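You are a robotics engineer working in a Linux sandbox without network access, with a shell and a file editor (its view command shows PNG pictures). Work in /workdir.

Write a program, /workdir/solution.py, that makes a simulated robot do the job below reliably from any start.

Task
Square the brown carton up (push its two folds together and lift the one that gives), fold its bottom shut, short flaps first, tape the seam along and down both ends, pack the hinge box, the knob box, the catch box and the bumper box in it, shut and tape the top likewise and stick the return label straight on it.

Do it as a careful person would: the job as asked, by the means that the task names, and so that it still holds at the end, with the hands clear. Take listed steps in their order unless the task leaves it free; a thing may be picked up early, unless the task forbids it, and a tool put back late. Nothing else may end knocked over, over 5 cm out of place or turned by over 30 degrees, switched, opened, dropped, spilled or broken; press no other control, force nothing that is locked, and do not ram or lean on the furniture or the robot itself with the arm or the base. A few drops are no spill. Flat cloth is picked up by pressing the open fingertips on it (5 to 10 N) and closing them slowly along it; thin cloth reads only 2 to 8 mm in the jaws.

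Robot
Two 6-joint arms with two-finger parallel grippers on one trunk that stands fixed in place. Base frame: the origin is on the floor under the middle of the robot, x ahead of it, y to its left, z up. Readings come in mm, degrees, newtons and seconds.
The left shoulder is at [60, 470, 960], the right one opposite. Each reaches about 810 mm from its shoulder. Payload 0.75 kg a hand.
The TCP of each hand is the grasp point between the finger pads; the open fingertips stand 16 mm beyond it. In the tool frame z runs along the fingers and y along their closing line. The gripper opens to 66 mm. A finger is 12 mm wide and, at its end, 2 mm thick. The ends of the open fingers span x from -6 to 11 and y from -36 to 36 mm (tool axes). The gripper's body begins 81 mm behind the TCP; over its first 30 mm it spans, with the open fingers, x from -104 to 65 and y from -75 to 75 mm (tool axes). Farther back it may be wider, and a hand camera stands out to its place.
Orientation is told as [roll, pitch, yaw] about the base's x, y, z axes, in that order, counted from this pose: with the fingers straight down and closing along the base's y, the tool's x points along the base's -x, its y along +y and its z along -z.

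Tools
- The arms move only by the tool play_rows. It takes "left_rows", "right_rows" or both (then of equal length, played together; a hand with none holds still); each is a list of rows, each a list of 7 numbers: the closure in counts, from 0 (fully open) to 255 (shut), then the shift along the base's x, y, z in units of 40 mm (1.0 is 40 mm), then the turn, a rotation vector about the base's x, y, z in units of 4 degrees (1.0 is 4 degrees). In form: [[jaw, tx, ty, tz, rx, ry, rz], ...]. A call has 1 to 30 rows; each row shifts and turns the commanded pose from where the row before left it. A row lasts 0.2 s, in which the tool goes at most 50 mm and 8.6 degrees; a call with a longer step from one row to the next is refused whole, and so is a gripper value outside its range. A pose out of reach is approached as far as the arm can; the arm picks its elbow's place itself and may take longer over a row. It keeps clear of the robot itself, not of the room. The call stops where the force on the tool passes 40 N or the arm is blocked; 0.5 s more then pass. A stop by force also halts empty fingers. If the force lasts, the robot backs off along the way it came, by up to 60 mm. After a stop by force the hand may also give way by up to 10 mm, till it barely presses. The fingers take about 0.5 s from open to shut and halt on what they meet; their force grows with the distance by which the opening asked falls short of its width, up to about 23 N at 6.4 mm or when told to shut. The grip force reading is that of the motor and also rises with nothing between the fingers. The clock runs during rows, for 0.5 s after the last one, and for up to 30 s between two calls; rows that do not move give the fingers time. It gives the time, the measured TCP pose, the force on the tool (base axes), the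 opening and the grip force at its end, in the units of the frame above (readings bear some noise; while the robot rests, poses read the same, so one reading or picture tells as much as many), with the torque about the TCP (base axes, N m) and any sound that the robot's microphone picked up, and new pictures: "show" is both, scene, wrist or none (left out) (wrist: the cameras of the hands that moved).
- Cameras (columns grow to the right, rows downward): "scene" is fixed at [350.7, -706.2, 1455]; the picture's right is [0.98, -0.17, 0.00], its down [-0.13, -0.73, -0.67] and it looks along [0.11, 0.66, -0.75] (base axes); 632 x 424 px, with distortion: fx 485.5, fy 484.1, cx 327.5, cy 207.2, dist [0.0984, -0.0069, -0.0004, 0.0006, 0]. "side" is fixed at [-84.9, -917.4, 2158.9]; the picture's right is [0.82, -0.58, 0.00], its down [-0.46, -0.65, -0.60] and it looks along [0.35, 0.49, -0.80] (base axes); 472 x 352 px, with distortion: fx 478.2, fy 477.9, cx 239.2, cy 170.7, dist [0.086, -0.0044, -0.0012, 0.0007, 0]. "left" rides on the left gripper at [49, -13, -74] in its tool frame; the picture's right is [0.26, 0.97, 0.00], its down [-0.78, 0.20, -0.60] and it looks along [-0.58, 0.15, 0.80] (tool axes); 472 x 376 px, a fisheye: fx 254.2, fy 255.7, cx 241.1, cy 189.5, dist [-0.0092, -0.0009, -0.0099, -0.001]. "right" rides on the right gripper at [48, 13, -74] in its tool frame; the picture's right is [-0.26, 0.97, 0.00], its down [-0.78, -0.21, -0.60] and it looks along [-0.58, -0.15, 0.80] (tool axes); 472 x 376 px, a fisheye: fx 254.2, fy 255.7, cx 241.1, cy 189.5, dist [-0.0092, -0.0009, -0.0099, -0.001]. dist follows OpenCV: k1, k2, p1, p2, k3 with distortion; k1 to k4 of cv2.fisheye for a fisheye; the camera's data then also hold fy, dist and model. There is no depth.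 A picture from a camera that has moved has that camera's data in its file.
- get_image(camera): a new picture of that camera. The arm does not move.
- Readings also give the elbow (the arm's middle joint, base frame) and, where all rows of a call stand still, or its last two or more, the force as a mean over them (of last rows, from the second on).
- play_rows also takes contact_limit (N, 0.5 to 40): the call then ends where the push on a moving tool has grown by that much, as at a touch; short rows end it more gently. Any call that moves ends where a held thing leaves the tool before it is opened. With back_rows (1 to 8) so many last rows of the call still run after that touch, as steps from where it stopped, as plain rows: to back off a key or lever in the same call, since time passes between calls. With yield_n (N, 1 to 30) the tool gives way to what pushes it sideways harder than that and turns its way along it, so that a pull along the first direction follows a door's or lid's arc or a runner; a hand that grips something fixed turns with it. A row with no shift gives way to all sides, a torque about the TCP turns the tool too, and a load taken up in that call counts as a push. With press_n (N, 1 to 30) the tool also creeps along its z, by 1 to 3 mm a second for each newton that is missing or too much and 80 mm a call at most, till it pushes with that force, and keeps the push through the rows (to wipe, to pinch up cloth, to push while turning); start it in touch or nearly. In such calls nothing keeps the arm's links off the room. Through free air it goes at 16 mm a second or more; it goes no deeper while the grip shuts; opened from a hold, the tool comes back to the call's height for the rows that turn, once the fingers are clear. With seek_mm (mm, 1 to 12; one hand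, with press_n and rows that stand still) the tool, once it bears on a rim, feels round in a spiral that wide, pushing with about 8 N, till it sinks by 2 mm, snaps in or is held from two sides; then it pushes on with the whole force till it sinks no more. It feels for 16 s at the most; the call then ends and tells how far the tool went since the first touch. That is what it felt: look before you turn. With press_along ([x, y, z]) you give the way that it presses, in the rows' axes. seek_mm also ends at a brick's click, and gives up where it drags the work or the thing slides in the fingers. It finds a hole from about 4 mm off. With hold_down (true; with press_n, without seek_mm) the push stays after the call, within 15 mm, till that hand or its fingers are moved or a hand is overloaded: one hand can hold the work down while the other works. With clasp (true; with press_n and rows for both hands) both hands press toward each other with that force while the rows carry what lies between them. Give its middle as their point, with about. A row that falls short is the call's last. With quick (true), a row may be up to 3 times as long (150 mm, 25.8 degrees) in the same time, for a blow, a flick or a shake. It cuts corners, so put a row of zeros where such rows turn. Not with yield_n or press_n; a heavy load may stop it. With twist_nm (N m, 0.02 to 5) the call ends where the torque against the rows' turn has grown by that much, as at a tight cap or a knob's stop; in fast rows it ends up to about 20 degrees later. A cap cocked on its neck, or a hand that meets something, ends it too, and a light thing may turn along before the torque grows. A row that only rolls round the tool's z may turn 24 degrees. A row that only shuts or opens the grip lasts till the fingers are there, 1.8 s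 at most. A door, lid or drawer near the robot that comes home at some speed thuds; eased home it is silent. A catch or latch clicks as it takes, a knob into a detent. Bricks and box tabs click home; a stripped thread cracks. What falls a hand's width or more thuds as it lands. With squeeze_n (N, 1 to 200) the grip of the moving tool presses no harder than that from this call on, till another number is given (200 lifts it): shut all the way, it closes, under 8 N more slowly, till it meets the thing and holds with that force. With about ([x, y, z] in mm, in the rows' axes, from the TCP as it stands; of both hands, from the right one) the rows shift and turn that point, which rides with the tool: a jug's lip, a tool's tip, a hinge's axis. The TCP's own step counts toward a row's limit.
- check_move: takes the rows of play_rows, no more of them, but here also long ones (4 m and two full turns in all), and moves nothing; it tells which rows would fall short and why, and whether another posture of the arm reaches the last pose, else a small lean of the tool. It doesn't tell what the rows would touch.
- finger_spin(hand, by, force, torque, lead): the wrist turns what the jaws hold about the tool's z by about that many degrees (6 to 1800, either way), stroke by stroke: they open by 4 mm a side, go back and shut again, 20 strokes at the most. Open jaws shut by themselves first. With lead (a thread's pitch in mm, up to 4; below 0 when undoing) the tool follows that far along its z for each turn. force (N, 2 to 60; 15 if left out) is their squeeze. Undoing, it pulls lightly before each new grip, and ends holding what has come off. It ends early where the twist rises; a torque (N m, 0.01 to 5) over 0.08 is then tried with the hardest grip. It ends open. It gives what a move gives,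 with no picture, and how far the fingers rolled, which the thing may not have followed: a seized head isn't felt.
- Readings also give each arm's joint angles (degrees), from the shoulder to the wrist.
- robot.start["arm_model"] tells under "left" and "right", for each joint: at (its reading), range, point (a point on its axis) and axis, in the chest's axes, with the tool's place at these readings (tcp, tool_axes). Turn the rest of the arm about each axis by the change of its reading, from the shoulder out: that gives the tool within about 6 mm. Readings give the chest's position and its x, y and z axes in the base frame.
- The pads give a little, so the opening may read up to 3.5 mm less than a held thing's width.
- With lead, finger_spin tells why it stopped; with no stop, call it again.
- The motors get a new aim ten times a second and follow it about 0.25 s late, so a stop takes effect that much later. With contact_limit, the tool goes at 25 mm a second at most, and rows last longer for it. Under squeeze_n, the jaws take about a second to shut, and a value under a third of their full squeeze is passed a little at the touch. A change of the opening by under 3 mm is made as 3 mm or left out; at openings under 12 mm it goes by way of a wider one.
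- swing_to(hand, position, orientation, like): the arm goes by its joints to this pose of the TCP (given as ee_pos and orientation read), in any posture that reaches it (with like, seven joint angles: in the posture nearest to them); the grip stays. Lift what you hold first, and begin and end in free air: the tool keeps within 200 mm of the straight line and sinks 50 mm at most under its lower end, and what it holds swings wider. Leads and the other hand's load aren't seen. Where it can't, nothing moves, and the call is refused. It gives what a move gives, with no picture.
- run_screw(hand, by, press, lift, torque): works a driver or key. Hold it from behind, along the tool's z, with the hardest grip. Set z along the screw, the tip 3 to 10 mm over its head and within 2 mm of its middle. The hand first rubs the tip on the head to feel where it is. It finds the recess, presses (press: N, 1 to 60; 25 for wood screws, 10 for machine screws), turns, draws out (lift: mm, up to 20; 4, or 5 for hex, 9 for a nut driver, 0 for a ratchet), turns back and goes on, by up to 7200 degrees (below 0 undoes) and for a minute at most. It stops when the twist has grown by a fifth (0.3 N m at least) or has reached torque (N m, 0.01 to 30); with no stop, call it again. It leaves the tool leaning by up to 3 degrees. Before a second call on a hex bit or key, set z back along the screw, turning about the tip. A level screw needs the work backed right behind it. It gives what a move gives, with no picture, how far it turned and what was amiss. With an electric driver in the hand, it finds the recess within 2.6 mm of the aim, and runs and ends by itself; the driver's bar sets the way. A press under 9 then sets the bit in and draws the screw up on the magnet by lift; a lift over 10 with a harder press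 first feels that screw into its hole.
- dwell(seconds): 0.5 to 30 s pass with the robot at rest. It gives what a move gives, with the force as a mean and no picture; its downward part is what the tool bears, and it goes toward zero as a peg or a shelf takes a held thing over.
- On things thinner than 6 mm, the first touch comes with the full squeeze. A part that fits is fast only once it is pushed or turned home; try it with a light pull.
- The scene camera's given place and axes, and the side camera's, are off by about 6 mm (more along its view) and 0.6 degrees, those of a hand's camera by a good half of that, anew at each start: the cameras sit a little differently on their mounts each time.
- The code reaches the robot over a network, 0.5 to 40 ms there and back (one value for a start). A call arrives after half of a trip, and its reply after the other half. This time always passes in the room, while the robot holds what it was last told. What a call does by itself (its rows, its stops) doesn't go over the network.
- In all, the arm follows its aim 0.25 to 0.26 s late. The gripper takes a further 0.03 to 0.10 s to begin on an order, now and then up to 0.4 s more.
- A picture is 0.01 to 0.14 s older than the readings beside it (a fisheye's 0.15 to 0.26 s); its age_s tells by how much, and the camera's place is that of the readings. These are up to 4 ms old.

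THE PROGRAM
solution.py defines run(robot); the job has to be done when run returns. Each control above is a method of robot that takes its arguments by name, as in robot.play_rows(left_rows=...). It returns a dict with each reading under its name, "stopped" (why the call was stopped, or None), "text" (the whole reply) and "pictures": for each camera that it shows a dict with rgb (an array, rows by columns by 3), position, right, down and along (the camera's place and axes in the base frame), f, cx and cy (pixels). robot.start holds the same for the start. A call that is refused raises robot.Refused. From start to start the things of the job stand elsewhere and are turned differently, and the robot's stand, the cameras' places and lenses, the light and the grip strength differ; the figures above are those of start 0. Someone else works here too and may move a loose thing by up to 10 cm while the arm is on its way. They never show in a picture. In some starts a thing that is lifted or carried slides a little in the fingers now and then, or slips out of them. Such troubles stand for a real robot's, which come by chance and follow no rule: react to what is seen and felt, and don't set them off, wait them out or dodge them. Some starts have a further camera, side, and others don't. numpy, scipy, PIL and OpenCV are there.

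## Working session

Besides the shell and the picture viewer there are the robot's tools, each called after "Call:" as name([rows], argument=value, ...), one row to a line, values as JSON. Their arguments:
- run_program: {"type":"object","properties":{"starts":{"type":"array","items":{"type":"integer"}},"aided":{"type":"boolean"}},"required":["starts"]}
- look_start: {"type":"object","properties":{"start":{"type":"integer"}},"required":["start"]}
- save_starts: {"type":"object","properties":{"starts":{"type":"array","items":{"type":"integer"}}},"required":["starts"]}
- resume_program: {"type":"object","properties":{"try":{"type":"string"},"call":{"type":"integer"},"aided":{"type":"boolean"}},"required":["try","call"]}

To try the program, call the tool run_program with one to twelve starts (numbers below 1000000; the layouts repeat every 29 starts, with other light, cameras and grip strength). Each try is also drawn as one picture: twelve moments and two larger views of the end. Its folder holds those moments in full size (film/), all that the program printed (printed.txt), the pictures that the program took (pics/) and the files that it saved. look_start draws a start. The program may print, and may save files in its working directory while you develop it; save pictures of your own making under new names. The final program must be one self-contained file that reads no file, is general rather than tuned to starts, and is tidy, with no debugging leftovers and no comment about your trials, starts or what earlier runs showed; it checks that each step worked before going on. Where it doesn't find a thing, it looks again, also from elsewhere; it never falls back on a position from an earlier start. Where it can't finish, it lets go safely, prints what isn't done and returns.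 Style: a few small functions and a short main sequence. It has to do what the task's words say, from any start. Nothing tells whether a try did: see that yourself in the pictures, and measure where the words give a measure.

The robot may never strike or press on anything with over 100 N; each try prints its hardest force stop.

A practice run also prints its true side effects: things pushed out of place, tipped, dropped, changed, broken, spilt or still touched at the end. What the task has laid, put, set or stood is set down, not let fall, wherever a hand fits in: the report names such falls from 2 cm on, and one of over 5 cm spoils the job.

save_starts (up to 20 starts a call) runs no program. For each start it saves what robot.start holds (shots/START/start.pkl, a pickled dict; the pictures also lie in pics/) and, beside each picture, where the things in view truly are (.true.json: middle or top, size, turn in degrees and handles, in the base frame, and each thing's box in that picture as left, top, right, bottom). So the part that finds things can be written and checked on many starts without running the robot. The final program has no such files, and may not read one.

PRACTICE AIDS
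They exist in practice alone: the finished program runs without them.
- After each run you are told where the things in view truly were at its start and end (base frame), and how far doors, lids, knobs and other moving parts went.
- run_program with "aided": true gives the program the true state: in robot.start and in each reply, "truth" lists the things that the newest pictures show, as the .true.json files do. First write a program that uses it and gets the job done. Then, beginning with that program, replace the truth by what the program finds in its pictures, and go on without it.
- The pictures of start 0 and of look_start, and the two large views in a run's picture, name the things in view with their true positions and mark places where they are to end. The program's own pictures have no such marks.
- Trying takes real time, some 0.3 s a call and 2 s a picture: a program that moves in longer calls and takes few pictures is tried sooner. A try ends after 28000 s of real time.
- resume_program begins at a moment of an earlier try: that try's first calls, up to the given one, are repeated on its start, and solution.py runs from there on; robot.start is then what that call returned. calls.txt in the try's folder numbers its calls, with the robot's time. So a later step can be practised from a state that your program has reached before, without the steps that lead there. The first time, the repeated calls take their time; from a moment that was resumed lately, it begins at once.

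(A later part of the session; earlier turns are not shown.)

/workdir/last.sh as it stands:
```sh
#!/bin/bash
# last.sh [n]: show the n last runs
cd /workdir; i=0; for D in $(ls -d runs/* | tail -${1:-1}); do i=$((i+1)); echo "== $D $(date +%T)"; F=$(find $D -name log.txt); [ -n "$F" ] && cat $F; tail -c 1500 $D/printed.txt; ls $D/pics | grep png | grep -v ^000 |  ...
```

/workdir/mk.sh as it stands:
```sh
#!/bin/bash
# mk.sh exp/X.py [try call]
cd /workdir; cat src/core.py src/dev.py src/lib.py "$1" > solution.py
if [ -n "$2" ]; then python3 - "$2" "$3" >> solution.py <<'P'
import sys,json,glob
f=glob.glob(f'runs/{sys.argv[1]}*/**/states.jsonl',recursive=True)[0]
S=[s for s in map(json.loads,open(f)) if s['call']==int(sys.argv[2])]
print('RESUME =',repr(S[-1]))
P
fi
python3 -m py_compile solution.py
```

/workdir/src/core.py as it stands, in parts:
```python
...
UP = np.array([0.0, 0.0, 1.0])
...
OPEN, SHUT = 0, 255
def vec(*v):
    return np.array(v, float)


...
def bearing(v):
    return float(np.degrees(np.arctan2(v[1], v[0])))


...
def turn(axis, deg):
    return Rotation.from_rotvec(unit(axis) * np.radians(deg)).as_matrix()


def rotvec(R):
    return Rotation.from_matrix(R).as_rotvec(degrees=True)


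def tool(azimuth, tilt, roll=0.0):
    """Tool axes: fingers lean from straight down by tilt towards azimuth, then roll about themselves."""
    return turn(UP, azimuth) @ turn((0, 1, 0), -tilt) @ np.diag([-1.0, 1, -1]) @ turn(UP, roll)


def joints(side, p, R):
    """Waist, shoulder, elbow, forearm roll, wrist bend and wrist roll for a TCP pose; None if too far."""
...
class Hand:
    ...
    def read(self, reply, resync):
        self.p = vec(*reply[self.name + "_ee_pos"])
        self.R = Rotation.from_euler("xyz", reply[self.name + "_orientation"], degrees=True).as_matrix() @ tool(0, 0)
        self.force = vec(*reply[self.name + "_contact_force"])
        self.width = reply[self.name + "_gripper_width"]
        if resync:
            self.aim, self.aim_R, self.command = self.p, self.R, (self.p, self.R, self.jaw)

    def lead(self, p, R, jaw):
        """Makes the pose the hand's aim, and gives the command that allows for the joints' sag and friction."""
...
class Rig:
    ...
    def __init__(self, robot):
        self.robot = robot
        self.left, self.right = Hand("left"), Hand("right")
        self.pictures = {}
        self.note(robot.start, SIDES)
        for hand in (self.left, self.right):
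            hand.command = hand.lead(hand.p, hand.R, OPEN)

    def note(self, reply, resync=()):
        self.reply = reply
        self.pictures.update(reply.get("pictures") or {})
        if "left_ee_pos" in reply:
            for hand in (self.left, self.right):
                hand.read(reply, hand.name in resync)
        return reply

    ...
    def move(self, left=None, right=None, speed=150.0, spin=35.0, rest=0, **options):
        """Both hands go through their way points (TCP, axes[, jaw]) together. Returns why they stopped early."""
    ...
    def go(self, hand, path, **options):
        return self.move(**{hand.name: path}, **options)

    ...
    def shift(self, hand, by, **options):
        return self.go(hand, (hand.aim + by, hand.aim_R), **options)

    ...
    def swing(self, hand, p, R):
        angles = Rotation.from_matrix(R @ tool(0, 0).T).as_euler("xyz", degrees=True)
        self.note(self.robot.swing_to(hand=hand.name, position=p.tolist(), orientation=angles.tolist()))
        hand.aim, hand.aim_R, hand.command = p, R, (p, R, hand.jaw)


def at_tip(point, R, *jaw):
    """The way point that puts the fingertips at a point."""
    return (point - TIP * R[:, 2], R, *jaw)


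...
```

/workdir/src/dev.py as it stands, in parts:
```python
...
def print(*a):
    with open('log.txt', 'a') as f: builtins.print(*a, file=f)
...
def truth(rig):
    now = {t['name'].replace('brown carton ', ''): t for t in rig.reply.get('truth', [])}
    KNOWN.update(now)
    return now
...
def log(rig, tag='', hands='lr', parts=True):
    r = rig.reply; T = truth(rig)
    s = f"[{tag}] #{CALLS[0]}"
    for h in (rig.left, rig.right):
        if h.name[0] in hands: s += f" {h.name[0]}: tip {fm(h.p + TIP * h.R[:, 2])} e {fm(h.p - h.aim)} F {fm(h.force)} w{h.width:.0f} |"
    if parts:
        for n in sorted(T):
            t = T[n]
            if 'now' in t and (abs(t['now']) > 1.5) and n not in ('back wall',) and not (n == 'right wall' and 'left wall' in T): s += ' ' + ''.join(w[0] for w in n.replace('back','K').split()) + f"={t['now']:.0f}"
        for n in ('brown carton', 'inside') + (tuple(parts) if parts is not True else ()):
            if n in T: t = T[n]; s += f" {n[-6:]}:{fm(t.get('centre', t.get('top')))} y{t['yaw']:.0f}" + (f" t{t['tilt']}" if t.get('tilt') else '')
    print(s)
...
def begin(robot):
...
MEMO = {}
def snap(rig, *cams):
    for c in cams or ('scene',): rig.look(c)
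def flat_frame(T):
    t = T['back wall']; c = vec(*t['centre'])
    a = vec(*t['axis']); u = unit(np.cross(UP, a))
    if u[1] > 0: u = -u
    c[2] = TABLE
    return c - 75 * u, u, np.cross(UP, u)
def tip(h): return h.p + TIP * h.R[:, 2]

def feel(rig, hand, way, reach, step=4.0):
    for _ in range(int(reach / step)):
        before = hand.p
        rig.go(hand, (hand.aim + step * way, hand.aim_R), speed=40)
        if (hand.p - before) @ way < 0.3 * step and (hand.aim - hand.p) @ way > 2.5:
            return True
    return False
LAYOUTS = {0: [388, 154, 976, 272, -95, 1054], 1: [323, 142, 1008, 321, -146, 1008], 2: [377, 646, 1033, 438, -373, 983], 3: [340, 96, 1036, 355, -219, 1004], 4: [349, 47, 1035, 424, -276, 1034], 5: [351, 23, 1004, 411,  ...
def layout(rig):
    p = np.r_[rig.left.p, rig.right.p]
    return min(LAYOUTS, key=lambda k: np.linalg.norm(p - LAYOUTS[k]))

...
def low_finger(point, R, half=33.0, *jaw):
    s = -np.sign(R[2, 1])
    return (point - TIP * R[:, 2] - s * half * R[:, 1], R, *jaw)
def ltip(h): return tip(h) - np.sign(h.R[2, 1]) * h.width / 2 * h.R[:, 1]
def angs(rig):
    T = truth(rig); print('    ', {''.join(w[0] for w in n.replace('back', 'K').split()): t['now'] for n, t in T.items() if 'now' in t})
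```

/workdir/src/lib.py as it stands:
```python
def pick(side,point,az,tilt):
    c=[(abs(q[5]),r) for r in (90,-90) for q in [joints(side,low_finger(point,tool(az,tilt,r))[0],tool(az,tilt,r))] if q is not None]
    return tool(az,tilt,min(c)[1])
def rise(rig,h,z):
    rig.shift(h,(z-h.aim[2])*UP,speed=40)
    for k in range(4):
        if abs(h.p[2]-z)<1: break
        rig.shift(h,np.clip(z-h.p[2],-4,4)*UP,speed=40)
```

```bash
cd /workdir && python3 - <<'E'
d=open('src/dev.py').read()
a=d.index('def feel'); b=d.index('LAYOUTS =')
d=d[:a]+'''def feel(rig, hand, way, reach, step=4.0):
    slack = (hand.aim - hand.p) @ way
    for _ in range(int(reach / step)):
        before = hand.p
        rig.go(hand, (hand.aim + step * way, hand.aim_R), speed=40)
        lag = (hand.aim - hand.p) @ way - slack
        if lag > 6 or lag > 3 and (hand.p - before) @ way < 0.4 * step:
            return True
    return False
'''+d[b:]
open('src/dev.py','w').write(d)
E
cat > exp/e4.py <<'E'
def B(rig,beta,roll,height,lean):
    L,R=rig.left,rig.right
    c,u,v=flat_frame(truth(rig)); au=bearing(u); lf=c-185*u
    P=lambda s,w,z: lf+s*u+w*v+z*UP
    S=lambda p: ((p-lf)@np.array([u,v,UP]).T).round(1).tolist()
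    OL=lambda b: turn(v,-lean)@tool(au+90,b,roll)
    RL=OL(beta); RR=pick('right',P(385,-95,0),au+180-20,40)
    print(joints('left',at_tip(P(125,-140,0),RL)[0],RL))
    rig.swing(R,*low_finger(P(386,-95,120),RR)); log(rig,'sw'); rig.swing(L,*at_tip(P(125,-142,120),RL)); log(rig,'sw')
    rig.move(left=at_tip(P(125,-142,15),RL,SHUT),right=low_finger(P(386,-95,15),RR)); log(rig,'low')
    feel(rig,L,-UP,30,4); feel(rig,R,-UP,30,4); log(rig,'felt'); print(S(tip(L)),S(ltip(R)))
    z=R.p[2]; rise(rig,R,z+2)
    z0=L.p[2]; rise(rig,L,z0+height)
    for k in range(3):
        rig.shift(L,(-115-(tip(L)-lf)@v)/(3-k)*v+0.7*(z0+height-L.p[2])*UP,speed=40); print('in',S(tip(L)),round(L.p[2]-z0,1))
    rig.shift(L,(-height-2)*UP,speed=30); print('pressed',S(tip(L)),round(L.p[2]-z0,1)); log(rig,'','l'); snap(rig,'left')
    c,u,v=flat_frame(truth(rig)); lf=c-185*u
    for k in range(3):
        rig.shift(R,(360-(ltip(R)-lf)@u)/(3-k)*u+0.7*(z+2-R.p[2])*UP,speed=40); print('R in',S(ltip(R)),round(R.p[2]-z,1))
    log(rig,'under')
    MEMO.update(lf=lf,u=u,v=v,RR=RR)
    arc=lambda a,r=142: low_finger(P(218+r*np.cos(np.radians(a)),np.interp(a,(25,60),(-95,-35)),2+r*np.sin(np.radians(a))),RR)
    for a in (12,25):
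        rig.move(right=arc(a),speed=50); log(rig,f'w{a}')
    if truth(rig).get('left wall',{}).get('now',0)<8: return
    last=25
    for top in (45,70,95,120):
        for t in range(last+10,top+9,10): rig.move(right=[arc(min(t,top)-5),arc(min(t,top))],speed=80); log(rig,f'w{t}')
        if top in(45,95): snap(rig,'scene','left')
        if truth(rig).get('left wall',{}).get('now',0)<8: return
        if top==45: last=45; continue
        last=max(top-50,5)
        rig.move(right=[arc(a) for a in range(top,last-1,-5)],speed=80,rest=3); log(rig,f'back')
    snap(rig,'scene','left'); angs(rig)
    rig.note(rig.robot.dwell(seconds=10)); angs(rig)
def M(rig):
    L,R=rig.left,rig.right
    rig.swing(R,vec(330,-520,1020),tool(0,10))
    for y in (-60,200):
      for az,tilt,roll in ((0,35,90),(0,35,-90),(0,35,0),(-30,35,90),(0,0,0),(0,0,90),(0,50,90),(0,65,90)):
        Rm=tool(az,tilt,roll); p=at_tip(vec(450,y,745 if tilt<45 else 790),Rm)[0]
        rows=[[0,*map(float,(p-L.command[0])/40),*map(float,rotvec(Rm@L.command[1].T)/4)]]+[[0,-0.25,0,0,0,0,0]]*27
        r=rig.robot._r.check_move(left_rows=rows); print(y,az,tilt,roll,r['text'][:330].replace('\n',' '))
def run(robot):
    rig=begin(robot)
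    if layout(rig)==15: return M(rig)
    B(rig,*{27:(36,90,6.5,0),14:(36,90,6.5,0)}[layout(rig)])
E
./mk.sh exp/e4.py
```

```text
(no output)
```

Call:
run_program(starts=[27,14,15], aided=true)

```text
start 27: the program ran to its end; ended at 25 s after 27 calls; force stops 0; side effects: return carton left bottom is still touched; picture: runs/017_start27/film.png
truly, at the start (base frame, mm): brown carton middle [456.0, -51.0, 742.0], turned -80.0 degrees; hinge box middle [383.0, 134.0, 755.0], turned 113.0 degrees; brown carton inside top [412.0, -59.0, 818.0], turned -80.0 degrees; knob box middle [572.0, 221.0, 760.0], turned -78.0 degrees; catch box middle [533.0, 123.0, 754.0], turned -151.0 degrees; bumper box middle [485.0, 248.0, 752.0], turned -98.0 degrees; return label middle [668.0, 186.0, 815.0], turned -90.0 degrees; brown carton back bottom flap middle [393.0, -214.0, 751.0], turned to 0.0 degrees (shut 90.0, open 0.0); brown carton front bottom flap middle [368.0, -66.0, 742.0], turned to 0.0 degrees (shut 90.0, open 0.0); brown carton left bottom flap middle [366.0, -31.0, 748.0], turned to 0.0 degrees (shut 90.0, open 0.0); brown carton right bottom flap middle [403.0, -248.0, 744.0], turned to -0.0 degrees (shut 90.0, open 0.0); brown carton back wall middle [481.0, -199.0, 751.0], turned to 178.0 degrees (shut 90.0, open 0.0); brown carton left wall middle [450.0, -17.0, 748.0], turned to 2.0 degrees (shut 90.0, open 0.0); brown carton right wall middle [487.0, -234.0, 744.0], turned to 2.0 degrees (shut 90.0, open 0.0); label feeder middle [694.0, 186.0, 777.0], turned -90.0 degrees; brown carton back top flap middle [569.0, -184.0, 751.0], turned to 0.0 degrees (shut 90.0, open 0.0)
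truly, at the end (base frame, mm): brown carton middle [457.0, -45.0, 742.0], turned -81.0 degrees; hinge box middle [383.0, 134.0, 755.0], turned 113.0 degrees; brown carton inside top [413.0, -52.0, 819.0], turned -81.0 degrees; knob box middle [572.0, 221.0, 760.0], turned -78.0 degrees; catch box middle [533.0, 123.0, 754.0], turned -151.0 degrees; bumper box middle [485.0, 248.0, 752.0], turned -98.0 degrees; return label middle [668.0, 186.0, 815.0], turned -90.0 degrees; brown carton front bottom flap middle [369.0, -59.0, 742.0], turned to -0.4 degrees (shut 90.0, open 0.0); brown carton left bottom flap middle [367.0, -23.0, 748.0], turned to 0.8 degrees (shut 90.0, open 0.0); brown carton back bottom flap middle [393.0, -207.0, 752.0], turned to -1.3 degrees (shut 90.0, open 0.0); brown carton right wall middle [486.0, -227.0, 745.0], turned to 2.0 degrees (shut 90.0, open 0.0); brown carton left wall middle [451.0, -10.0, 748.0], turned to 2.0 degrees (shut 90.0, open 0.0); brown carton back wall middle [480.0, -193.0, 751.0], turned to 178.0 degrees (shut 90.0, open 0.0); brown carton back top flap middle [568.0, -179.0, 751.0], turned to 0.0 degrees (shut 90.0, open 0.0); brown carton front top flap middle [545.0, -31.0, 742.0], turned to 0.2 degrees (shut 90.0, open 0.0); brown carton left top flap middle [535.0, 4.0, 748.0], turned to 0.0 degrees (shut 90.0, open 0.0)
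truly, parts that move: brown carton back bottom flap turns from 90 (shut) to 0 (open) degrees: 0 at the start, -1.3 to 0 on the way, -1.3 at the end; brown carton front bottom flap turns from 90 (shut) to 0 (open) degrees: 0 at the start, -0.4 to 0 on the way, -0.4 at the end; brown carton left bottom flap turns from 90 (shut) to 0 (open) degrees: 0 at the start, 0 to 0.8 on the way, 0.8 at the end; brown carton right bottom flap turns from 90 (shut) to 0 (open) degrees: -0 at the start, -0 to 1.2 on the way, 1.2 at the end; brown carton back wall turns from 90 (shut) to 0 (open) degrees: 178 at the start, 178 to 178 on the way, 178 at the end; brown carton left wall turns from 90 (shut) to 0 (open) degrees: 2 at the start, 2 to 2 on the way, 2 at the end; brown carton right wall turns from 90 (shut) to 0 (open) degrees: 2 at the start, 2 to 2 on the way, 2 at the end; brown carton back top flap turns from 90 (shut) to 0 (open) degrees: 0 at the start, 0 to 0 on the way, 0 at the end

start 14: the program ran to its end; ended at 70 s after 63 calls; force stops 1, the hardest at 44 N; side effects: none; picture: runs/017_start14/film.png
truly, at the start (base frame, mm): brown carton middle [458.0, -8.0, 742.0], turned -94.0 degrees; hinge box middle [306.0, 136.0, 755.0], turned -89.0 degrees; brown carton inside top [413.0, -4.0, 818.0], turned -94.0 degrees; knob box middle [482.0, 251.0, 760.0], turned -111.0 degrees; catch box middle [328.0, 253.0, 754.0], turned -74.0 degrees; bumper box middle [385.0, 160.0, 752.0], turned -125.0 degrees; return label middle [610.0, 182.0, 815.0], turned -94.0 degrees; brown carton front bottom flap middle [369.0, -1.0, 742.0], turned to 0.0 degrees (shut 90.0, open 0.0); brown carton left bottom flap middle [376.0, 34.0,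 748.0], turned to 0.0 degrees (shut 90.0, open 0.0); brown carton back bottom flap middle [358.0, -150.0, 751.0], turned to 0.0 degrees (shut 90.0, open 0.0); brown carton left wall middle [460.0, 27.0, 748.0], turned to 2.0 degrees (shut 90.0, open 0.0); brown carton back wall middle [446.0, -157.0, 751.0], turned to 178.0 degrees (shut 90.0, open 0.0); brown carton left top flap middle [545.0, 21.0, 748.0], turned to 0.0 degrees (shut 90.0, open 0.0); brown carton front top flap middle [546.0, -14.0, 742.0], turned to 0.0 degrees (shut 90.0, open 0.0); brown carton back top flap middle [535.0, -164.0, 751.0], turned to 0.0 degrees (shut 90.0, open 0.0); label feeder middle [636.0, 181.0, 777.0], turned -94.0 degrees
truly, at the end (base frame, mm): brown carton middle [508.0, 23.0, 742.0], turned -99.0 degrees; hinge box middle [306.0, 136.0, 755.0], turned -89.0 degrees; brown carton inside top [464.0, 30.0, 818.0], turned -99.0 degrees; knob box middle [482.0, 251.0, 760.0], turned -111.0 degrees; catch box middle [328.0, 253.0, 754.0], turned -74.0 degrees; bumper box middle [388.0, 168.0, 752.0], turned -120.0 degrees; return label middle [610.0, 182.0, 815.0], turned -94.0 degrees; brown carton front bottom flap middle [421.0, 37.0, 742.0], turned to -0.0 degrees (shut 90.0, open 0.0); brown carton back bottom flap middle [397.0, -110.0, 767.0], turned to -1.0 degrees (shut 90.0, open 0.0); brown carton left bottom flap middle [430.0, 72.0, 756.0], turned to -0.0 degrees (shut 90.0, open 0.0); brown carton right bottom flap middle [395.0, -146.0, 753.0], turned to 1.1 degrees (shut 90.0, open 0.0); brown carton back wall middle [485.0, -124.0, 767.0], turned to 171.9 degrees (shut 90.0, open 0.0); brown carton left wall middle [514.0, 58.0, 756.0], turned to 8.1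 degrees (shut 90.0, open 0.0); brown carton back top flap middle [573.0, -138.0, 767.0], turned to 0.0 degrees (shut 90.0, open 0.0); brown carton front top flap middle [596.0, 9.0, 742.0], turned to 0.5 degrees (shut 90.0, open 0.0); brown carton left top flap middle [598.0, 45.0, 756.0], turned to 0.2 degrees (shut 90.0, open 0.0)
truly, parts that move: brown carton front bottom flap turns from 90 (shut) to 0 (open) degrees: 0 at the start, -4.3 to 0 on the way, -0 at the end; brown carton left bottom flap turns from 90 (shut) to 0 (open) degrees: 0 at the start, -0.3 to 0 on the way, -0 at the end; brown carton back bottom flap turns from 90 (shut) to 0 (open) degrees: 0 at the start, -1.1 to 0 on the way, -1 at the end; brown carton left wall turns from 90 (shut) to 0 (open) degrees: 2 at the start, 2 to 42.5 on the way, 8.1 at the end; brown carton back wall turns from 90 (shut) to 0 (open) degrees: 178 at the start, 137.5 to 178 on the way, 171.9 at the end; brown carton left top flap turns from 90 (shut) to 0 (open) degrees: 0 at the start, 0 to 0.2 on the way, 0.2 at the end; brown carton front top flap turns from 90 (shut) to 0 (open) degrees: 0 at the start, 0 to 1 on the way, 0.5 at the end; brown carton back top flap turns from 90 (shut) to 0 (open) degrees: 0 at the start, 0 to 0 on the way, 0 at the end

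start 15: the program ran to its end; ended at 2 s after 17 calls; force stops 0; side effects: none; picture: runs/017_start15/film.png
truly, at the start (base frame, mm): brown carton middle [428.0, -33.0, 742.0], turned -80.0 degrees; hinge box middle [375.0, 179.0, 755.0], turned -167.0 degrees; brown carton inside top [384.0, -40.0, 818.0], turned -80.0 degrees; knob box middle [308.0, 296.0, 760.0], turned -29.0 degrees; catch box middle [534.0, 162.0, 754.0], turned 122.0 degrees; bumper box middle [419.0, 286.0, 752.0], turned -36.0 degrees; return label middle [530.0, 322.0, 815.0], turned -93.0 degrees; brown carton front bottom flap middle [340.0, -48.0, 742.0], turned to 0.0 degrees (shut 90.0, open 0.0); brown carton left bottom flap middle [338.0, -13.0, 748.0], turned to 0.0 degrees (shut 90.0, open 0.0); brown carton back bottom flap middle [366.0, -196.0, 751.0], turned to 0.0 degrees (shut 90.0, open 0.0); brown carton left wall middle [421.0, 2.0, 748.0], turned to 2.0 degrees (shut 90.0, open 0.0); brown carton back wall middle [454.0, -180.0, 751.0], turned to 178.0 degrees (shut 90.0, open 0.0); brown carton right bottom flap middle [376.0, -230.0, 744.0], turned to -0.0 degrees (shut 90.0, open 0.0); brown carton right wall middle [460.0, -215.0, 744.0], turned to 2.0 degrees (shut 90.0, open 0.0); label feeder middle [556.0, 320.0, 777.0], turned -93.0 degrees; brown carton left top flap middle [505.0, 17.0, 748.0], turned to 0.0 degrees (shut 90.0, open 0.0)
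truly, at the end (base frame, mm): brown carton middle [428.0, -33.0, 742.0], turned -80.0 degrees; hinge box middle [375.0, 179.0, 755.0], turned -167.0 degrees; brown carton inside top [384.0, -40.0, 818.0], turned -80.0 degrees; knob box middle [308.0, 296.0, 760.0], turned -29.0 degrees; catch box middle [534.0, 162.0, 754.0], turned 122.0 degrees; bumper box middle [419.0, 286.0, 752.0], turned -36.0 degrees; return label middle [530.0, 322.0, 815.0], turned -93.0 degrees; blue tape gun middle [454.0, -469.0, 769.0], turned 11.0 degrees; label feeder middle [556.0, 320.0, 777.0], turned -93.0 degrees; brown carton right bottom flap middle [376.0, -230.0, 744.0], turned to -0.0 degrees (shut 90.0, open 0.0); brown carton back bottom flap middle [366.0, -196.0, 751.0], turned to 0.0 degrees (shut 90.0, open 0.0); brown carton right wall middle [460.0, -215.0, 744.0], turned to 2.0 degrees (shut 90.0, open 0.0); brown carton left wall middle [421.0, 2.0, 748.0], turned to 2.0 degrees (shut 90.0, open 0.0); brown carton left top flap middle [505.0, 17.0, 748.0], turned to 0.0 degrees (shut 90.0, open 0.0); brown carton back wall middle [454.0, -180.0, 751.0], turned to 178.0 degrees (shut 90.0, open 0.0)
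truly, parts that move: brown carton front bottom flap turns from 90 (shut) to 0 (open) degrees: 0 at the start, 0 to 0 on the way, 0 at the end; brown carton left bottom flap turns from 90 (shut) to 0 (open) degrees: 0 at the start, 0 to 0 on the way, 0 at the end; brown carton back bottom flap turns from 90 (shut) to 0 (open) degrees: 0 at the start, 0 to 0 on the way, 0 at the end; brown carton left wall turns from 90 (shut) to 0 (open) degrees: 2 at the start, 2 to 2 on the way, 2 at the end; brown carton back wall turns from 90 (shut) to 0 (open) degrees: 178 at the start, 178 to 178 on the way, 178 at the end; brown carton right bottom flap turns from 90 (shut) to 0 (open) degrees: -0 at the start, -0 to -0 on the way, -0 at the end; brown carton right wall turns from 90 (shut) to 0 (open) degrees: 2 at the start, 2 to 2 on the way, 2 at the end; brown carton left top flap turns from 90 (shut) to 0 (open) degrees: 0 at the start, 0 to 0 on the way, 0 at the end
```

```bash
cd /workdir && ./last.sh 3
```

```text
== runs/017_start14 18:27:10
[-75.  49.  83.  49.  47. -15.]
[sw] #1 l: tip 358,216,1036 e 0,-0,0 F 0,0,-0 w66 | r: tip 349,-252,874 e -2,0,-7 F 5,1,-2 w66 | lw=2 carton:458,-8,742 y-94 inside:413,-4,818 y-94
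[sw] #2 l: tip 312,-7,853 e -3,4,-7 F -0,4,1 w66 | r: tip 349,-252,874 e -2,-0,-7 F 4,2,-2 w66 | lw=2 carton:458,-8,742 y-94 inside:413,-4,818 y-94
[low] #3 l: tip 314,-12,758 e -1,-1,3 F -0,1,2 w0 | r: tip 352,-252,777 e 0,-0,0 F -2,-0,2 w66 | lw=2 carton:458,-8,742 y-94 inside:413,-4,818 y-94
  #14 STOP stopped in row 1 (right hand): the force on the tool passed its limit at 44 N (the readings are from after the
[felt] #15 l: tip 315,-12,739 e 0,-0,0 F 1,-0,0 w0 | r: tip 355,-252,764 e 0,0,4 F -18,-12,23 w66 | lw=2 carton:458,-8,742 y-94 inside:413,-4,818 y-94
[125.6, -142.3, -0.8] [385.5, -92.7, 2.1]
in [129.7, -131.2, 6.6] 6.8
in [130.0, -124.7, 4.7] 4.9
in [130.4, -113.2, 6.0] 6.2
pressed [131.9, -112.3, 3.1] 3.3
[] #26 l: tip 344,-20,743 e 3,-6,15 F -2,7,8 w0 | lw=2 carton:472,-13,742 y-96 inside:428,-8,818 y-96
R in [374.1, -94.3, 5.0] 3.0
R in [366.3, -94.3, 4.7] 2.7
R in [364.9, -92.0, 3.2] 1.1
[under] #30 l: tip 345,-20,743 e 4,-6,15 F -2,7,7 w0 | r: tip 364,-234,765 e 7,-2,3 F -4,-6,2 w66 | lw=2 carton:473,-12,742 y-96 inside:429,-8,819 y-96
[w12] #31 l: tip 347,-20,743 e 5,-6,15 F -2,6,8 w0 | r: tip 367,-229,794 e 5,-4,1 F -1,-4,-6 w66 | lw=13 carton:475,-10,742 y-95 inside:430,-6,819 y-95
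[w25] #32 l: tip 347,-20,743 e 5,-6,15 F -3,6,8 w0 | r: tip 368,-218,826 e 5,-3,3 F 1,-2,-5 w66 | lw=26 carton:475,-10,742 y-95 inside:431,-6,819 y-95
[w35] #33 l: tip 350,-18,743 e 9,-4,16 F -1,5,5 w0 | r: tip 385,-205,848 e 4,-1,3 F -1,-1,-5 w66 | fbf=-3 lw=35 carton:479,-3,743 y-93 t1 inside:436,-1,821 y-93
[w45] #34 l: tip 352,-18,744 e 11,-4,16 F 1,6,6 w0 | r: tip 402,-191,866 e 3,-1,3 F -5,-3,-2 w66 | fbf=-4 lw=42 carton:481,6,744 y-89 t2 inside:438,6,822 y-89
[w55] #37 l: tip 345,-22,741 e 4,-8,13 F -0,1,2 w0 | r: tip 423,-174,883 e 4,-1,3 F -5,-3,0 w66 | lw=28 rbf=3 carton:514,20,761 y-94 t9 inside:472,35,837 y-94
[w65] #38 l: tip 345,-22,741 e 4,-8,13 F 0,1,2 w0 | r: tip 436,-156,897 e 6,-3,5 F -6,-5,1 w66 | lw=31 rbf=2 carton:515,20,766 y-94 t12 inside:474,40,842 y-94
[w75] #39 l: tip 345,-22,741 e 4,-8,13 F -1,1,2 w0 | r: tip 435,-142,901 e 4,-0,4 F -4,-3,0 w66 | lw=26 rbf=2 carton:514,25,774 y-96 t16 inside:474,51,848 y-96
[back] #40 l: tip 345,-21,740 e 3,-7,12 F 0,2,2 w0 | r: tip 367,-218,817 e 5,1,5 F 0,1,2 w66 | lw=8 carton:508,23,742 y-99 inside:464,30,818 y-99
[w30] #41 l: tip 345,-22,740 e 4,-7,12 F -1,1,4 w0 | r: tip 375,-209,840 e 3,1,6 F -0,-0,-3 w66 | lw=8 carton:508,23,742 y-99 inside:464,30,818 y-99
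[w40] #42 l: tip 345,-22,740 e 4,-7,12 F -1,1,5 w0 | r: tip 395,-198,859 e 4,-0,5 F 0,-0,-2 w66 | lw=8 carton:508,23,742 y-99 inside:464,30,818 y-99
[w50] #43 l: tip 345,-22,740 e 4,-7,12 F -1,1,4 w0 | r: tip 413,-182,877 e 4,-0,5 F -4,-2,1 w66 | lw=8 carton:508,23,742 y-99 inside:464,30,818 y-99
[w60] #44 l: tip 345,-22,740 e 4,-7,12 F -2,1,5 w0 | r: tip 432,-165,890 e 3,-1,4 F -4,-2,0 w66 | lw=8 carton:508,23,742 y-99 inside:464,30,818 y-99
[w70] #45 l: tip 345,-22,740 e 4,-7,12 F -2,2,5 w0 | r: tip 434,-141,901 e 2,0,4 F -4,-2,0 w66 | lw=8 carton:508,23,742 y-99 inside:464,30,818 y-99
[w80] #46 l: tip 345,-22,740 e 4,-7,12 F -2,1,5 w0 | r: tip 435,-118,908 e 1,-0,5 F -4,-2,1 w66 | lw=8 carton:508,23,742 y-99 inside:464,30,818 y-99
[w90] #47 l: tip 345,-22,740 e 4,-7,12 F -1,2,5 w0 | r: tip 438,-93,908 e 1,0,3 F -4,-4,1 w66 | lw=8 carton:508,23,742 y-99 inside:464,30,818 y-99
[w100] #48 l: tip 345,-22,740 e 4,-7,12 F -1,2,4 w0 | r: tip 437,-81,907 e -0,0,2 F -5,-5,0 w66 | lw=8 carton:508,23,742 y-99 inside:464,30,818 y-99
[back] #51 l: tip 345,-21,740 e 4,-7,12 F -0,2,6 w0 | r: tip 403,-188,869 e 3,2,5 F 5,2,-2 w66 | lw=8 carton:508,23,742 y-99 inside:464,30,818 y-99
[w55] #52 l: tip 345,-21,740 e 4,-7,12 F -1,1,4 w0 | r: tip 422,-173,883 e 3,1,4 F -4,-2,1 w66 | lw=8 carton:508,23,742 y-99 inside:464,30,818 y-99
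[w65] #53 l: tip 345,-21,740 e 4,-7,12 F -1,2,5 w0 | r: tip 433,-151,894 e 3,2,2 F -3,-2,0 w66 | lw=8 carton:508,23,742 y-99 inside:464,30,818 y-99
[w75] #54 l: tip 345,-21,740 e 4,-7,12 F -1,2,4 w0 | r: tip 435,-129,903 e 2,1,2 F -4,-3,1 w66 | lw=8 carton:508,23,742 y-99 inside:464,30,818 y-99
[w85] #55 l: tip 345,-21,740 e 4,-7,12 F -2,1,5 w0 | r: tip 436,-104,907 e 1,1,2 F -4,-3,0 w66 | lw=8 carton:508,23,742 y-99 inside:464,30,818 y-99
[w95] #56 l: tip 345,-21,740 e 4,-7,12 F -2,1,5 w0 | r: tip 439,-77,908 e 1,4,3 F -4,-4,-1 w66 | lw=8 carton:508,23,742 y-99 inside:464,30,818 y-99
[w105] #57 l: tip 345,-21,740 e 4,-7,12 F -1,2,5 w0 | r: tip 444,-55,904 e 3,2,4 F -4,-5,1 w66 | lw=8 carton:508,23,742 y-99 inside:464,30,818 y-99
[w115] #58 l: tip 345,-21,740 e 4,-7,12 F -1,2,5 w0 | r: tip 445,-32,895 e 1,2,3 F -4,-4,0 w66 | lw=8 carton:508,23,742 y-99 inside:464,30,818 y-99
[w125] #59 l: tip 345,-21,740 e 4,-7,12 F -1,2,5 w0 | r: tip 446,-21,889 e 2,1,2 F -3,-4,1 w66 | lw=8 carton:508,23,742 y-99 inside:464,30,818 y-99
[back] #60 l: tip 345,-21,740 e 4,-7,12 F -1,3,6 w0 | r: tip 434,-139,900 e 3,3,3 F 4,4,-2 w66 | lw=8 carton:508,23,742 y-99 inside:464,30,818 y-99
     {'fbf': -0.0, 'Kbf': -1.0, 'lbf': -0.0, 'rbf': 1.1, 'Kw': 171.9, 'lw': 8.1, 'Ktf': 0.0, 'ftf': 0.5, 'ltf': 0.2}
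     {'fbf': -0.0, 'Kbf': -1.0, 'lbf': -0.0, 'rbf': 1.1, 'Kw': 171.9, 'lw': 8.1, 'Ktf': 0.0, 'ftf': 0.5, 'ltf': 0.2}
031_left 040_scene 041_left 056_scene 057_left 070_scene 071_left 
== runs/017_start15 18:27:10
-60 0 35 90 left hand would fall short: row 1, 16, 17, 18, 19, 20, 21, 22, 23, 24, 25, 26, 27, 28 (row 1: joint 2 at its end (1 is at the shoulder); short by 7.0 mm and 1.0 degrees; no clear posture reaches the last pose from here)
-60 0 35 -90 left hand would fall short: row 1, 7, 8, 9, 10, 11, 12, 13, 14, 15, 16, 17, 18, 19, 20, 21, 22, 23, 24, 25, 26, 27, 28 (row 1: joint 2 at its end (1 is at the shoulder); short by 3.0 mm and 1.0 degrees; no clear posture reaches the last pose from here)
-60 0 35 0 left hand would fall short: row 1, 18, 19, 20, 21, 22, 23, 24, 25, 26, 27, 28 (row 1: joint 2 at its end (1 is at the shoulder); short by 6.0 mm and 0.0 degrees; no clear posture reaches the last pose from here)
-60 -30 35 90 left hand would fall short: row 16, 17, 18, 19, 20, 21, 22, 23, 24, 25, 26, 27, 28 (row 16: the arm would meet the robot's body; short by 10.0 mm and 0.0 degrees; no clear posture reaches the last pose from here)
-60 0 0 0 left hand would fall short: row 1, 2, 3, 4, 5, 6, 7, 8, 9, 10, 11, 23, 24, 25, 26, 27, 28 (row 1: joint 2 at its end (1 is at the shoulder); short by 85.0 mm and 0.0 degrees; no clear posture reaches the last pose from here)
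-60 0 0 90 left hand would fall short: row 1, 2, 3, 4, 5, 6, 7, 8, 9, 10, 11, 21, 22, 23, 24, 25, 26, 27, 28 (row 1: joint 2 at its end (1 is at the shoulder); short by 85.0 mm and 15.0 degrees; no clear posture reaches the last pose from here)
-60 0 50 90 left hand would fall short: row 15, 16, 17, 18, 19, 20, 21, 22, 23, 24, 25, 26, 27, 28 (row 15: the arm would meet the robot's body; short by 4.0 mm and 0.0 degrees; no clear posture reaches the last pose from here)
-60 0 65 90 left hand would fall short: row 11, 12, 13, 14, 15, 16, 17, 18, 19, 20, 21, 22, 23, 24, 25, 26, 27, 28 (row 11: the arm would meet the robot's body; short by 13.0 mm and 0.0 degrees; no clear posture reaches the last pose from here)
200 0 35 90 left hand would fall short: row 16, 17, 18, 19, 20, 21, 22, 23, 24, 25, 26, 27, 28 (row 16: the arm would meet the robot's body; short by 5.0 mm and 0.0 degrees; no clear posture reaches the last pose from here)
200 0 35 -90 left hand would fall short: row 1, 2, 3, 4, 5, 6, 7, 8, 9, 10, 11, 12, 13, 14, 15, 16, 17, 18, 19, 20, 21, 22, 23, 24, 25, 26, 27, 28 (row 1: joint 6 at its end (1 is at the shoulder); short by 37.0 mm and 11.0 degrees; no clear posture reaches the last pose from here)
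200 0 35 0 left hand would fall short: row 18, 19, 20, 21, 22, 23, 24, 25, 26, 27, 28 (row 18: the arm would meet the robot's body; short by 7.0 mm and 0.0 degrees; no clear posture reaches the last pose from here)
200 -30 35 90 left hand would fall short: row 16, 17, 18, 19, 20, 21, 22, 23, 24, 25, 26, 27, 28 (row 16: the arm would meet the robot's body; short by 10.0 mm and 0.0 degrees; no clear posture reaches the last pose from here)
200 0 0 0 left hand would fall short: row 23, 24, 25, 26, 27, 28 (row 23: the arm would meet the robot's body; short by 8.0 mm and 0.0 degrees; no clear posture reaches the last pose from here)
200 0 0 90 left hand would fall short: row 21, 22, 23, 24, 25, 26, 27, 28 (row 21: the arm would meet the robot's body; short by 4.0 mm and 0.0 degrees; no clear posture reaches the last pose from here)
200 0 50 90 left hand would fall short: row 15, 16, 17, 18, 19, 20, 21, 22, 23, 24, 25, 26, 27, 28 (row 15: the arm would meet the robot's body; short by 4.0 mm and 0.0 degrees; no clear posture reaches the last pose from here)
200 0 65 90 left hand would fall short: row 11, 12, 13, 14, 15, 16, 17, 18, 19, 20, 21, 22, 23, 24, 25, 26, 27, 28 (row 11: the arm would meet the robot's body; short by 8.0 mm and 0.0 degrees; no clear posture reaches the last pose from here)

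== runs/017_start27 18:27:10
[-77.  74.  29.  37.  77.  -5.]
[sw] #1 l: tip 445,288,993 e 0,0,-0 F -0,0,-1 w66 | r: tip 410,-315,872 e -3,-0,-9 F 5,0,-2 w66 | lw=2 carton:456,-51,742 y-80 inside:412,-59,818 y-80
[sw] #2 l: tip 314,-91,856 e -4,-1,-4 F -1,-1,2 w66 | r: tip 410,-315,872 e -3,-0,-9 F 5,-0,-2 w66 | lw=2 carton:456,-51,742 y-80 inside:412,-59,818 y-80
[low] #3 l: tip 316,-90,759 e -2,-0,4 F -0,-2,1 w0 | r: tip 417,-314,778 e 3,1,1 F 1,-1,2 w66 | lw=2 carton:456,-51,742 y-80 inside:412,-59,818 y-80
  #4 left hand out of reach, approached as far as the arm can row 1 (row 1: joint 2 at its end (1 is at the shoulder); short by 5.0 mm and 0.0 degrees)
[felt] #13 l: tip 317,-94,755 e 1,-3,8 F -1,-0,2 w0 | r: tip 419,-314,759 e 2,-0,5 F -7,-4,12 w65 | lw=2 carton:456,-51,742 y-80 inside:412,-59,818 y-80
[128.4, -143.4, 15.1] [386.7, -88.8, -2.4]
in [127.2, -132.3, 23.6] 9.0
in [127.2, -124.2, 22.5] 7.9
in [127.5, -116.0, 22.0] 7.4
  #21 left hand out of reach, approached as far as the arm can row 1 (row 1: joint 2 at its end (1 is at the shoulder); short by 5.0 mm and 0.0 degrees)
pressed [127.5, -116.0, 21.9] 7.3
[] #21 l: tip 344,-88,762 e 0,0,0 F -2,5,2 w0 | lw=2 carton:456,-51,742 y-80 inside:412,-59,818 y-80
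R in [377.9, -90.2, -1.2] 1.4
R in [370.0, -87.4, 0.5] 3.2
R in [360.3, -86.8, 0.3] 2.9
[under] #25 l: tip 344,-88,762 e 0,0,-0 F -2,2,3 w0 | r: tip 416,-288,762 e 3,-1,1 F 2,0,-3 w66 | lw=2 carton:457,-45,742 y-81 inside:413,-52,819 y-81
[w12] #26 l: tip 344,-89,761 e 0,-0,-1 F 0,-6,2 w0 | r: tip 412,-286,795 e 4,-0,3 F 4,-0,-3 w66 | lw=2 carton:457,-45,742 y-81 inside:413,-52,819 y-81
[w25] #27 l: tip 344,-89,761 e 0,-0,-1 F 0,-6,3 w0 | r: tip 411,-277,825 e 4,-1,1 F 0,-0,-4 w66 | lw=2 carton:457,-45,742 y-81 inside:413,-52,819 y-81
025_left 
```

```bash
cd /workdir && python3 - <<'E'
s=open('src/core.py').read()
s=s.replace("""            self.aim, self.aim_R, self.command = self.p, self.R, (self.p, self.R, self.jaw)
""","""            self.aim, self.aim_R, self.drift = self.p, self.R, np.zeros(3)
            self.command = self.lead(self.p, self.R, self.jaw)

    def trim(self):
        \"\"\"In free air, what the hand is off its aim goes into the next command.\"\"\"
        self.command = (self.command[0] + self.p - self.aim, *self.command[1:])
""")
s=s.replace("""        for hand in (self.left, self.right):
            hand.command = hand.lead(hand.p, hand.R, OPEN)
""","")
open('src/core.py','w').write(s)
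d=open('src/dev.py').read()
d=d.replace("""    slack = (hand.aim - hand.p) @ way
""","""    slack, push = (hand.aim - hand.p) @ way, hand.force @ way
""").replace("if lag > 6 or lag","if lag > 6 or push - hand.force @ way > 11 or lag")
open('src/dev.py','w').write(d)
s=open('exp/e4.py').read()
s=s.replace("np.interp(a,(25,60),(-95,-35))","W").replace("-95","W").replace("height,lean):","height,lean,W):")
s=s.replace("""log(rig,'low')""","""log(rig,'low'); L.trim(); R.trim(); rig.move(left=at_tip(P(125,-142,10),RL),right=low_finger(P(386,W,10),RR))""").replace("30,4)","30,3)")
a=s.index("    last=25"); b=s.index("    snap(rig,'scene','left'); angs")
s=s[:a]+"""    for t in range(40,146,15):
        rig.move(right=[arc(t-10),arc(t-5),arc(t)],speed=80); log(rig,f'w{t}')
        if t in(55,130): snap(rig,'scene','left')
        if truth(rig).get('left wall',{}).get('now',90)<t-35: return
        if t>=100:
            rig.move(right=[arc(a) for a in range(t,t-61,-5)],speed=80,rest=3); log(rig,f'back')
            if t<145: rig.move(right=[arc(a) for a in range(t-60,t+1,5)],speed=80)
"""+s[b:]
s=s.replace("{27:(36,90,6.5,0),14:(36,90,6.5,0)}","{27:(36,90,7,18,-62),14:(36,90,6.5,0,-62)}")
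open('exp/e4.py','w').write(s)
E
./mk.sh exp/e4.py
```

```text
(no output)
```

Call:
run_program(starts=[27,14], aided=true)

```text
start 27: the program ran to its end; ended at 26 s after 30 calls; force stops 0; side effects: return carton right bottom is still touched; return carton back bottom is still touched; picture: runs/018_start27/film.png
truly, at the start (base frame, mm): brown carton middle [456.0, -51.0, 742.0], turned -80.0 degrees; hinge box middle [383.0, 134.0, 755.0], turned 113.0 degrees; brown carton inside top [412.0, -59.0, 818.0], turned -80.0 degrees; knob box middle [572.0, 221.0, 760.0], turned -78.0 degrees; catch box middle [533.0, 123.0, 754.0], turned -151.0 degrees; bumper box middle [485.0, 248.0, 752.0], turned -98.0 degrees; return label middle [668.0, 186.0, 815.0], turned -90.0 degrees; brown carton back bottom flap middle [393.0, -214.0, 751.0], turned to 0.0 degrees (shut 90.0, open 0.0); brown carton front bottom flap middle [368.0, -66.0, 742.0], turned to 0.0 degrees (shut 90.0, open 0.0); brown carton left bottom flap middle [366.0, -31.0, 748.0], turned to 0.0 degrees (shut 90.0, open 0.0); brown carton right bottom flap middle [403.0, -248.0, 744.0], turned to -0.0 degrees (shut 90.0, open 0.0); brown carton back wall middle [481.0, -199.0, 751.0], turned to 178.0 degrees (shut 90.0, open 0.0); brown carton left wall middle [450.0, -17.0, 748.0], turned to 2.0 degrees (shut 90.0, open 0.0); brown carton right wall middle [487.0, -234.0, 744.0], turned to 2.0 degrees (shut 90.0, open 0.0); label feeder middle [694.0, 186.0, 777.0], turned -90.0 degrees; brown carton back top flap middle [569.0, -184.0, 751.0], turned to 0.0 degrees (shut 90.0, open 0.0)
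truly, at the end (base frame, mm): brown carton middle [473.0, -22.0, 773.0], turned -80.0 degrees; hinge box middle [383.0, 134.0, 755.0], turned 113.0 degrees; brown carton inside top [428.0, -9.0, 847.0], turned -80.0 degrees; knob box middle [572.0, 221.0, 760.0], turned -78.0 degrees; catch box middle [534.0, 127.0, 754.0], turned -155.0 degrees; bumper box middle [485.0, 248.0, 752.0], turned -98.0 degrees; return label middle [668.0, 186.0, 815.0], turned -90.0 degrees; brown carton right bottom flap middle [418.0, -195.0, 856.0], turned to 2.6 degrees (shut 90.0, open 0.0); brown carton front bottom flap middle [386.0, -37.0, 774.0], turned to -0.7 degrees (shut 90.0, open 0.0); brown carton back bottom flap middle [406.0, -145.0, 879.0], turned to -1.1 degrees (shut 90.0, open 0.0); brown carton right wall middle [502.0, -182.0, 853.0], turned to 26.3 degrees (shut 90.0, open 0.0); brown carton left bottom flap middle [382.0, 15.0, 798.0], turned to 0.8 degrees (shut 90.0, open 0.0); brown carton back wall middle [494.0, -131.0, 877.0], turned to 153.7 degrees (shut 90.0, open 0.0); brown carton left wall middle [465.0, 29.0, 796.0], turned to 26.3 degrees (shut 90.0, open 0.0); brown carton right top flap middle [586.0, -168.0, 851.0], turned to -0.0 degrees (shut 90.0, open 0.0); brown carton back top flap middle [582.0, -116.0, 875.0], turned to 0.0 degrees (shut 90.0, open 0.0)
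truly, parts that move: brown carton back bottom flap turns from 90 (shut) to 0 (open) degrees: 0 at the start, -1.1 to 0 on the way, -1.1 at the end; brown carton front bottom flap turns from 90 (shut) to 0 (open) degrees: 0 at the start, -1.7 to 0 on the way, -0.7 at the end; brown carton left bottom flap turns from 90 (shut) to 0 (open) degrees: 0 at the start, 0 to 5.8 on the way, 0.8 at the end; brown carton right bottom flap turns from 90 (shut) to 0 (open) degrees: -0 at the start, -0 to 3.6 on the way, 2.6 at the end; brown carton back wall turns from 90 (shut) to 0 (open) degrees: 178 at the start, 129.8 to 178 on the way, 153.7 at the end; brown carton left wall turns from 90 (shut) to 0 (open) degrees: 2 at the start, 2 to 50.2 on the way, 26.3 at the end; brown carton right wall turns from 90 (shut) to 0 (open) degrees: 2 at the start, 2 to 50.2 on the way, 26.3 at the end; brown carton back top flap turns from 90 (shut) to 0 (open) degrees: 0 at the start, 0 to 0 on the way, 0 at the end

start 14: the program ran to its end; ended at 27 s after 31 calls; force stops 0; side effects: return carton right bottom is still touched; picture: runs/018_start14/film.png
truly, at the start (base frame, mm): brown carton middle [458.0, -8.0, 742.0], turned -94.0 degrees; hinge box middle [306.0, 136.0, 755.0], turned -89.0 degrees; brown carton inside top [413.0, -4.0, 818.0], turned -94.0 degrees; knob box middle [482.0, 251.0, 760.0], turned -111.0 degrees; catch box middle [328.0, 253.0, 754.0], turned -74.0 degrees; bumper box middle [385.0, 160.0, 752.0], turned -125.0 degrees; return label middle [610.0, 182.0, 815.0], turned -94.0 degrees; brown carton front bottom flap middle [369.0, -1.0, 742.0], turned to 0.0 degrees (shut 90.0, open 0.0); brown carton left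 bottom flap middle [376.0, 34.0, 748.0], turned to 0.0 degrees (shut 90.0, open 0.0); brown carton back bottom flap middle [358.0, -150.0, 751.0], turned to 0.0 degrees (shut 90.0, open 0.0); brown carton left wall middle [460.0, 27.0, 748.0], turned to 2.0 degrees (shut 90.0, open 0.0); brown carton back wall middle [446.0, -157.0, 751.0], turned to 178.0 degrees (shut 90.0, open 0.0); brown carton left top flap middle [545.0, 21.0, 748.0], turned to 0.0 degrees (shut 90.0, open 0.0); brown carton front top flap middle [546.0, -14.0, 742.0], turned to 0.0 degrees (shut 90.0, open 0.0); brown carton back top flap middle [535.0, -164.0, 751.0], turned to 0.0 degrees (shut 90.0, open 0.0); label feeder middle [636.0, 181.0, 777.0], turned -94.0 degrees
truly, at the end (base frame, mm): brown carton middle [500.0, 29.0, 763.0], turned -101.0 degrees; hinge box middle [306.0, 136.0, 755.0], turned -89.0 degrees; brown carton inside top [460.0, 52.0, 839.0], turned -101.0 degrees; knob box middle [482.0, 251.0, 760.0], turned -111.0 degrees; catch box middle [328.0, 253.0, 754.0], turned -74.0 degrees; bumper box middle [390.0, 198.0, 752.0], turned -113.0 degrees; return label middle [610.0, 182.0, 815.0], turned -94.0 degrees; brown carton right bottom flap middle [387.0, -115.0, 837.0], turned to 1.7 degrees (shut 90.0, open 0.0); brown carton front bottom flap middle [413.0, 46.0, 765.0], turned to 1.1 degrees (shut 90.0, open 0.0); brown carton back bottom flap middle [393.0, -62.0, 869.0], turned to 0.0 degrees (shut 90.0, open 0.0); brown carton right wall middle [470.0, -132.0, 836.0], turned to 31.1 degrees (shut 90.0, open 0.0); brown carton back wall middle [480.0, -79.0, 868.0], turned to 148.9 degrees (shut 90.0, open 0.0); brown carton left bottom flap middle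 [427.0, 98.0, 796.0], turned to 0.6 degrees (shut 90.0, open 0.0); brown carton right top flap middle [553.0, -148.0, 835.0], turned to -0.0 degrees (shut 90.0, open 0.0); brown carton back top flap middle [568.0, -95.0, 867.0], turned to 0.0 degrees (shut 90.0, open 0.0); brown carton left wall middle [510.0, 83.0, 796.0], turned to 31.1 degrees (shut 90.0, open 0.0)
truly, parts that move: brown carton front bottom flap turns from 90 (shut) to 0 (open) degrees: 0 at the start, -0.2 to 1.1 on the way, 1.1 at the end; brown carton left bottom flap turns from 90 (shut) to 0 (open) degrees: 0 at the start, 0 to 0.6 on the way, 0.6 at the end; brown carton back bottom flap turns from 90 (shut) to 0 (open) degrees: 0 at the start, -0.1 to 0 on the way, 0 at the end; brown carton left wall turns from 90 (shut) to 0 (open) degrees: 2 at the start, 2 to 44.3 on the way, 31.1 at the end; brown carton back wall turns from 90 (shut) to 0 (open) degrees: 178 at the start, 135.8 to 178 on the way, 148.9 at the end; brown carton left top flap turns from 90 (shut) to 0 (open) degrees: 0 at the start, 0 to 0 on the way, 0 at the end; brown carton front top flap turns from 90 (shut) to 0 (open) degrees: 0 at the start, 0 to 0.1 on the way, 0.1 at the end; brown carton back top flap turns from 90 (shut) to 0 (open) degrees: 0 at the start, 0 to 0 on the way, 0 at the end
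```

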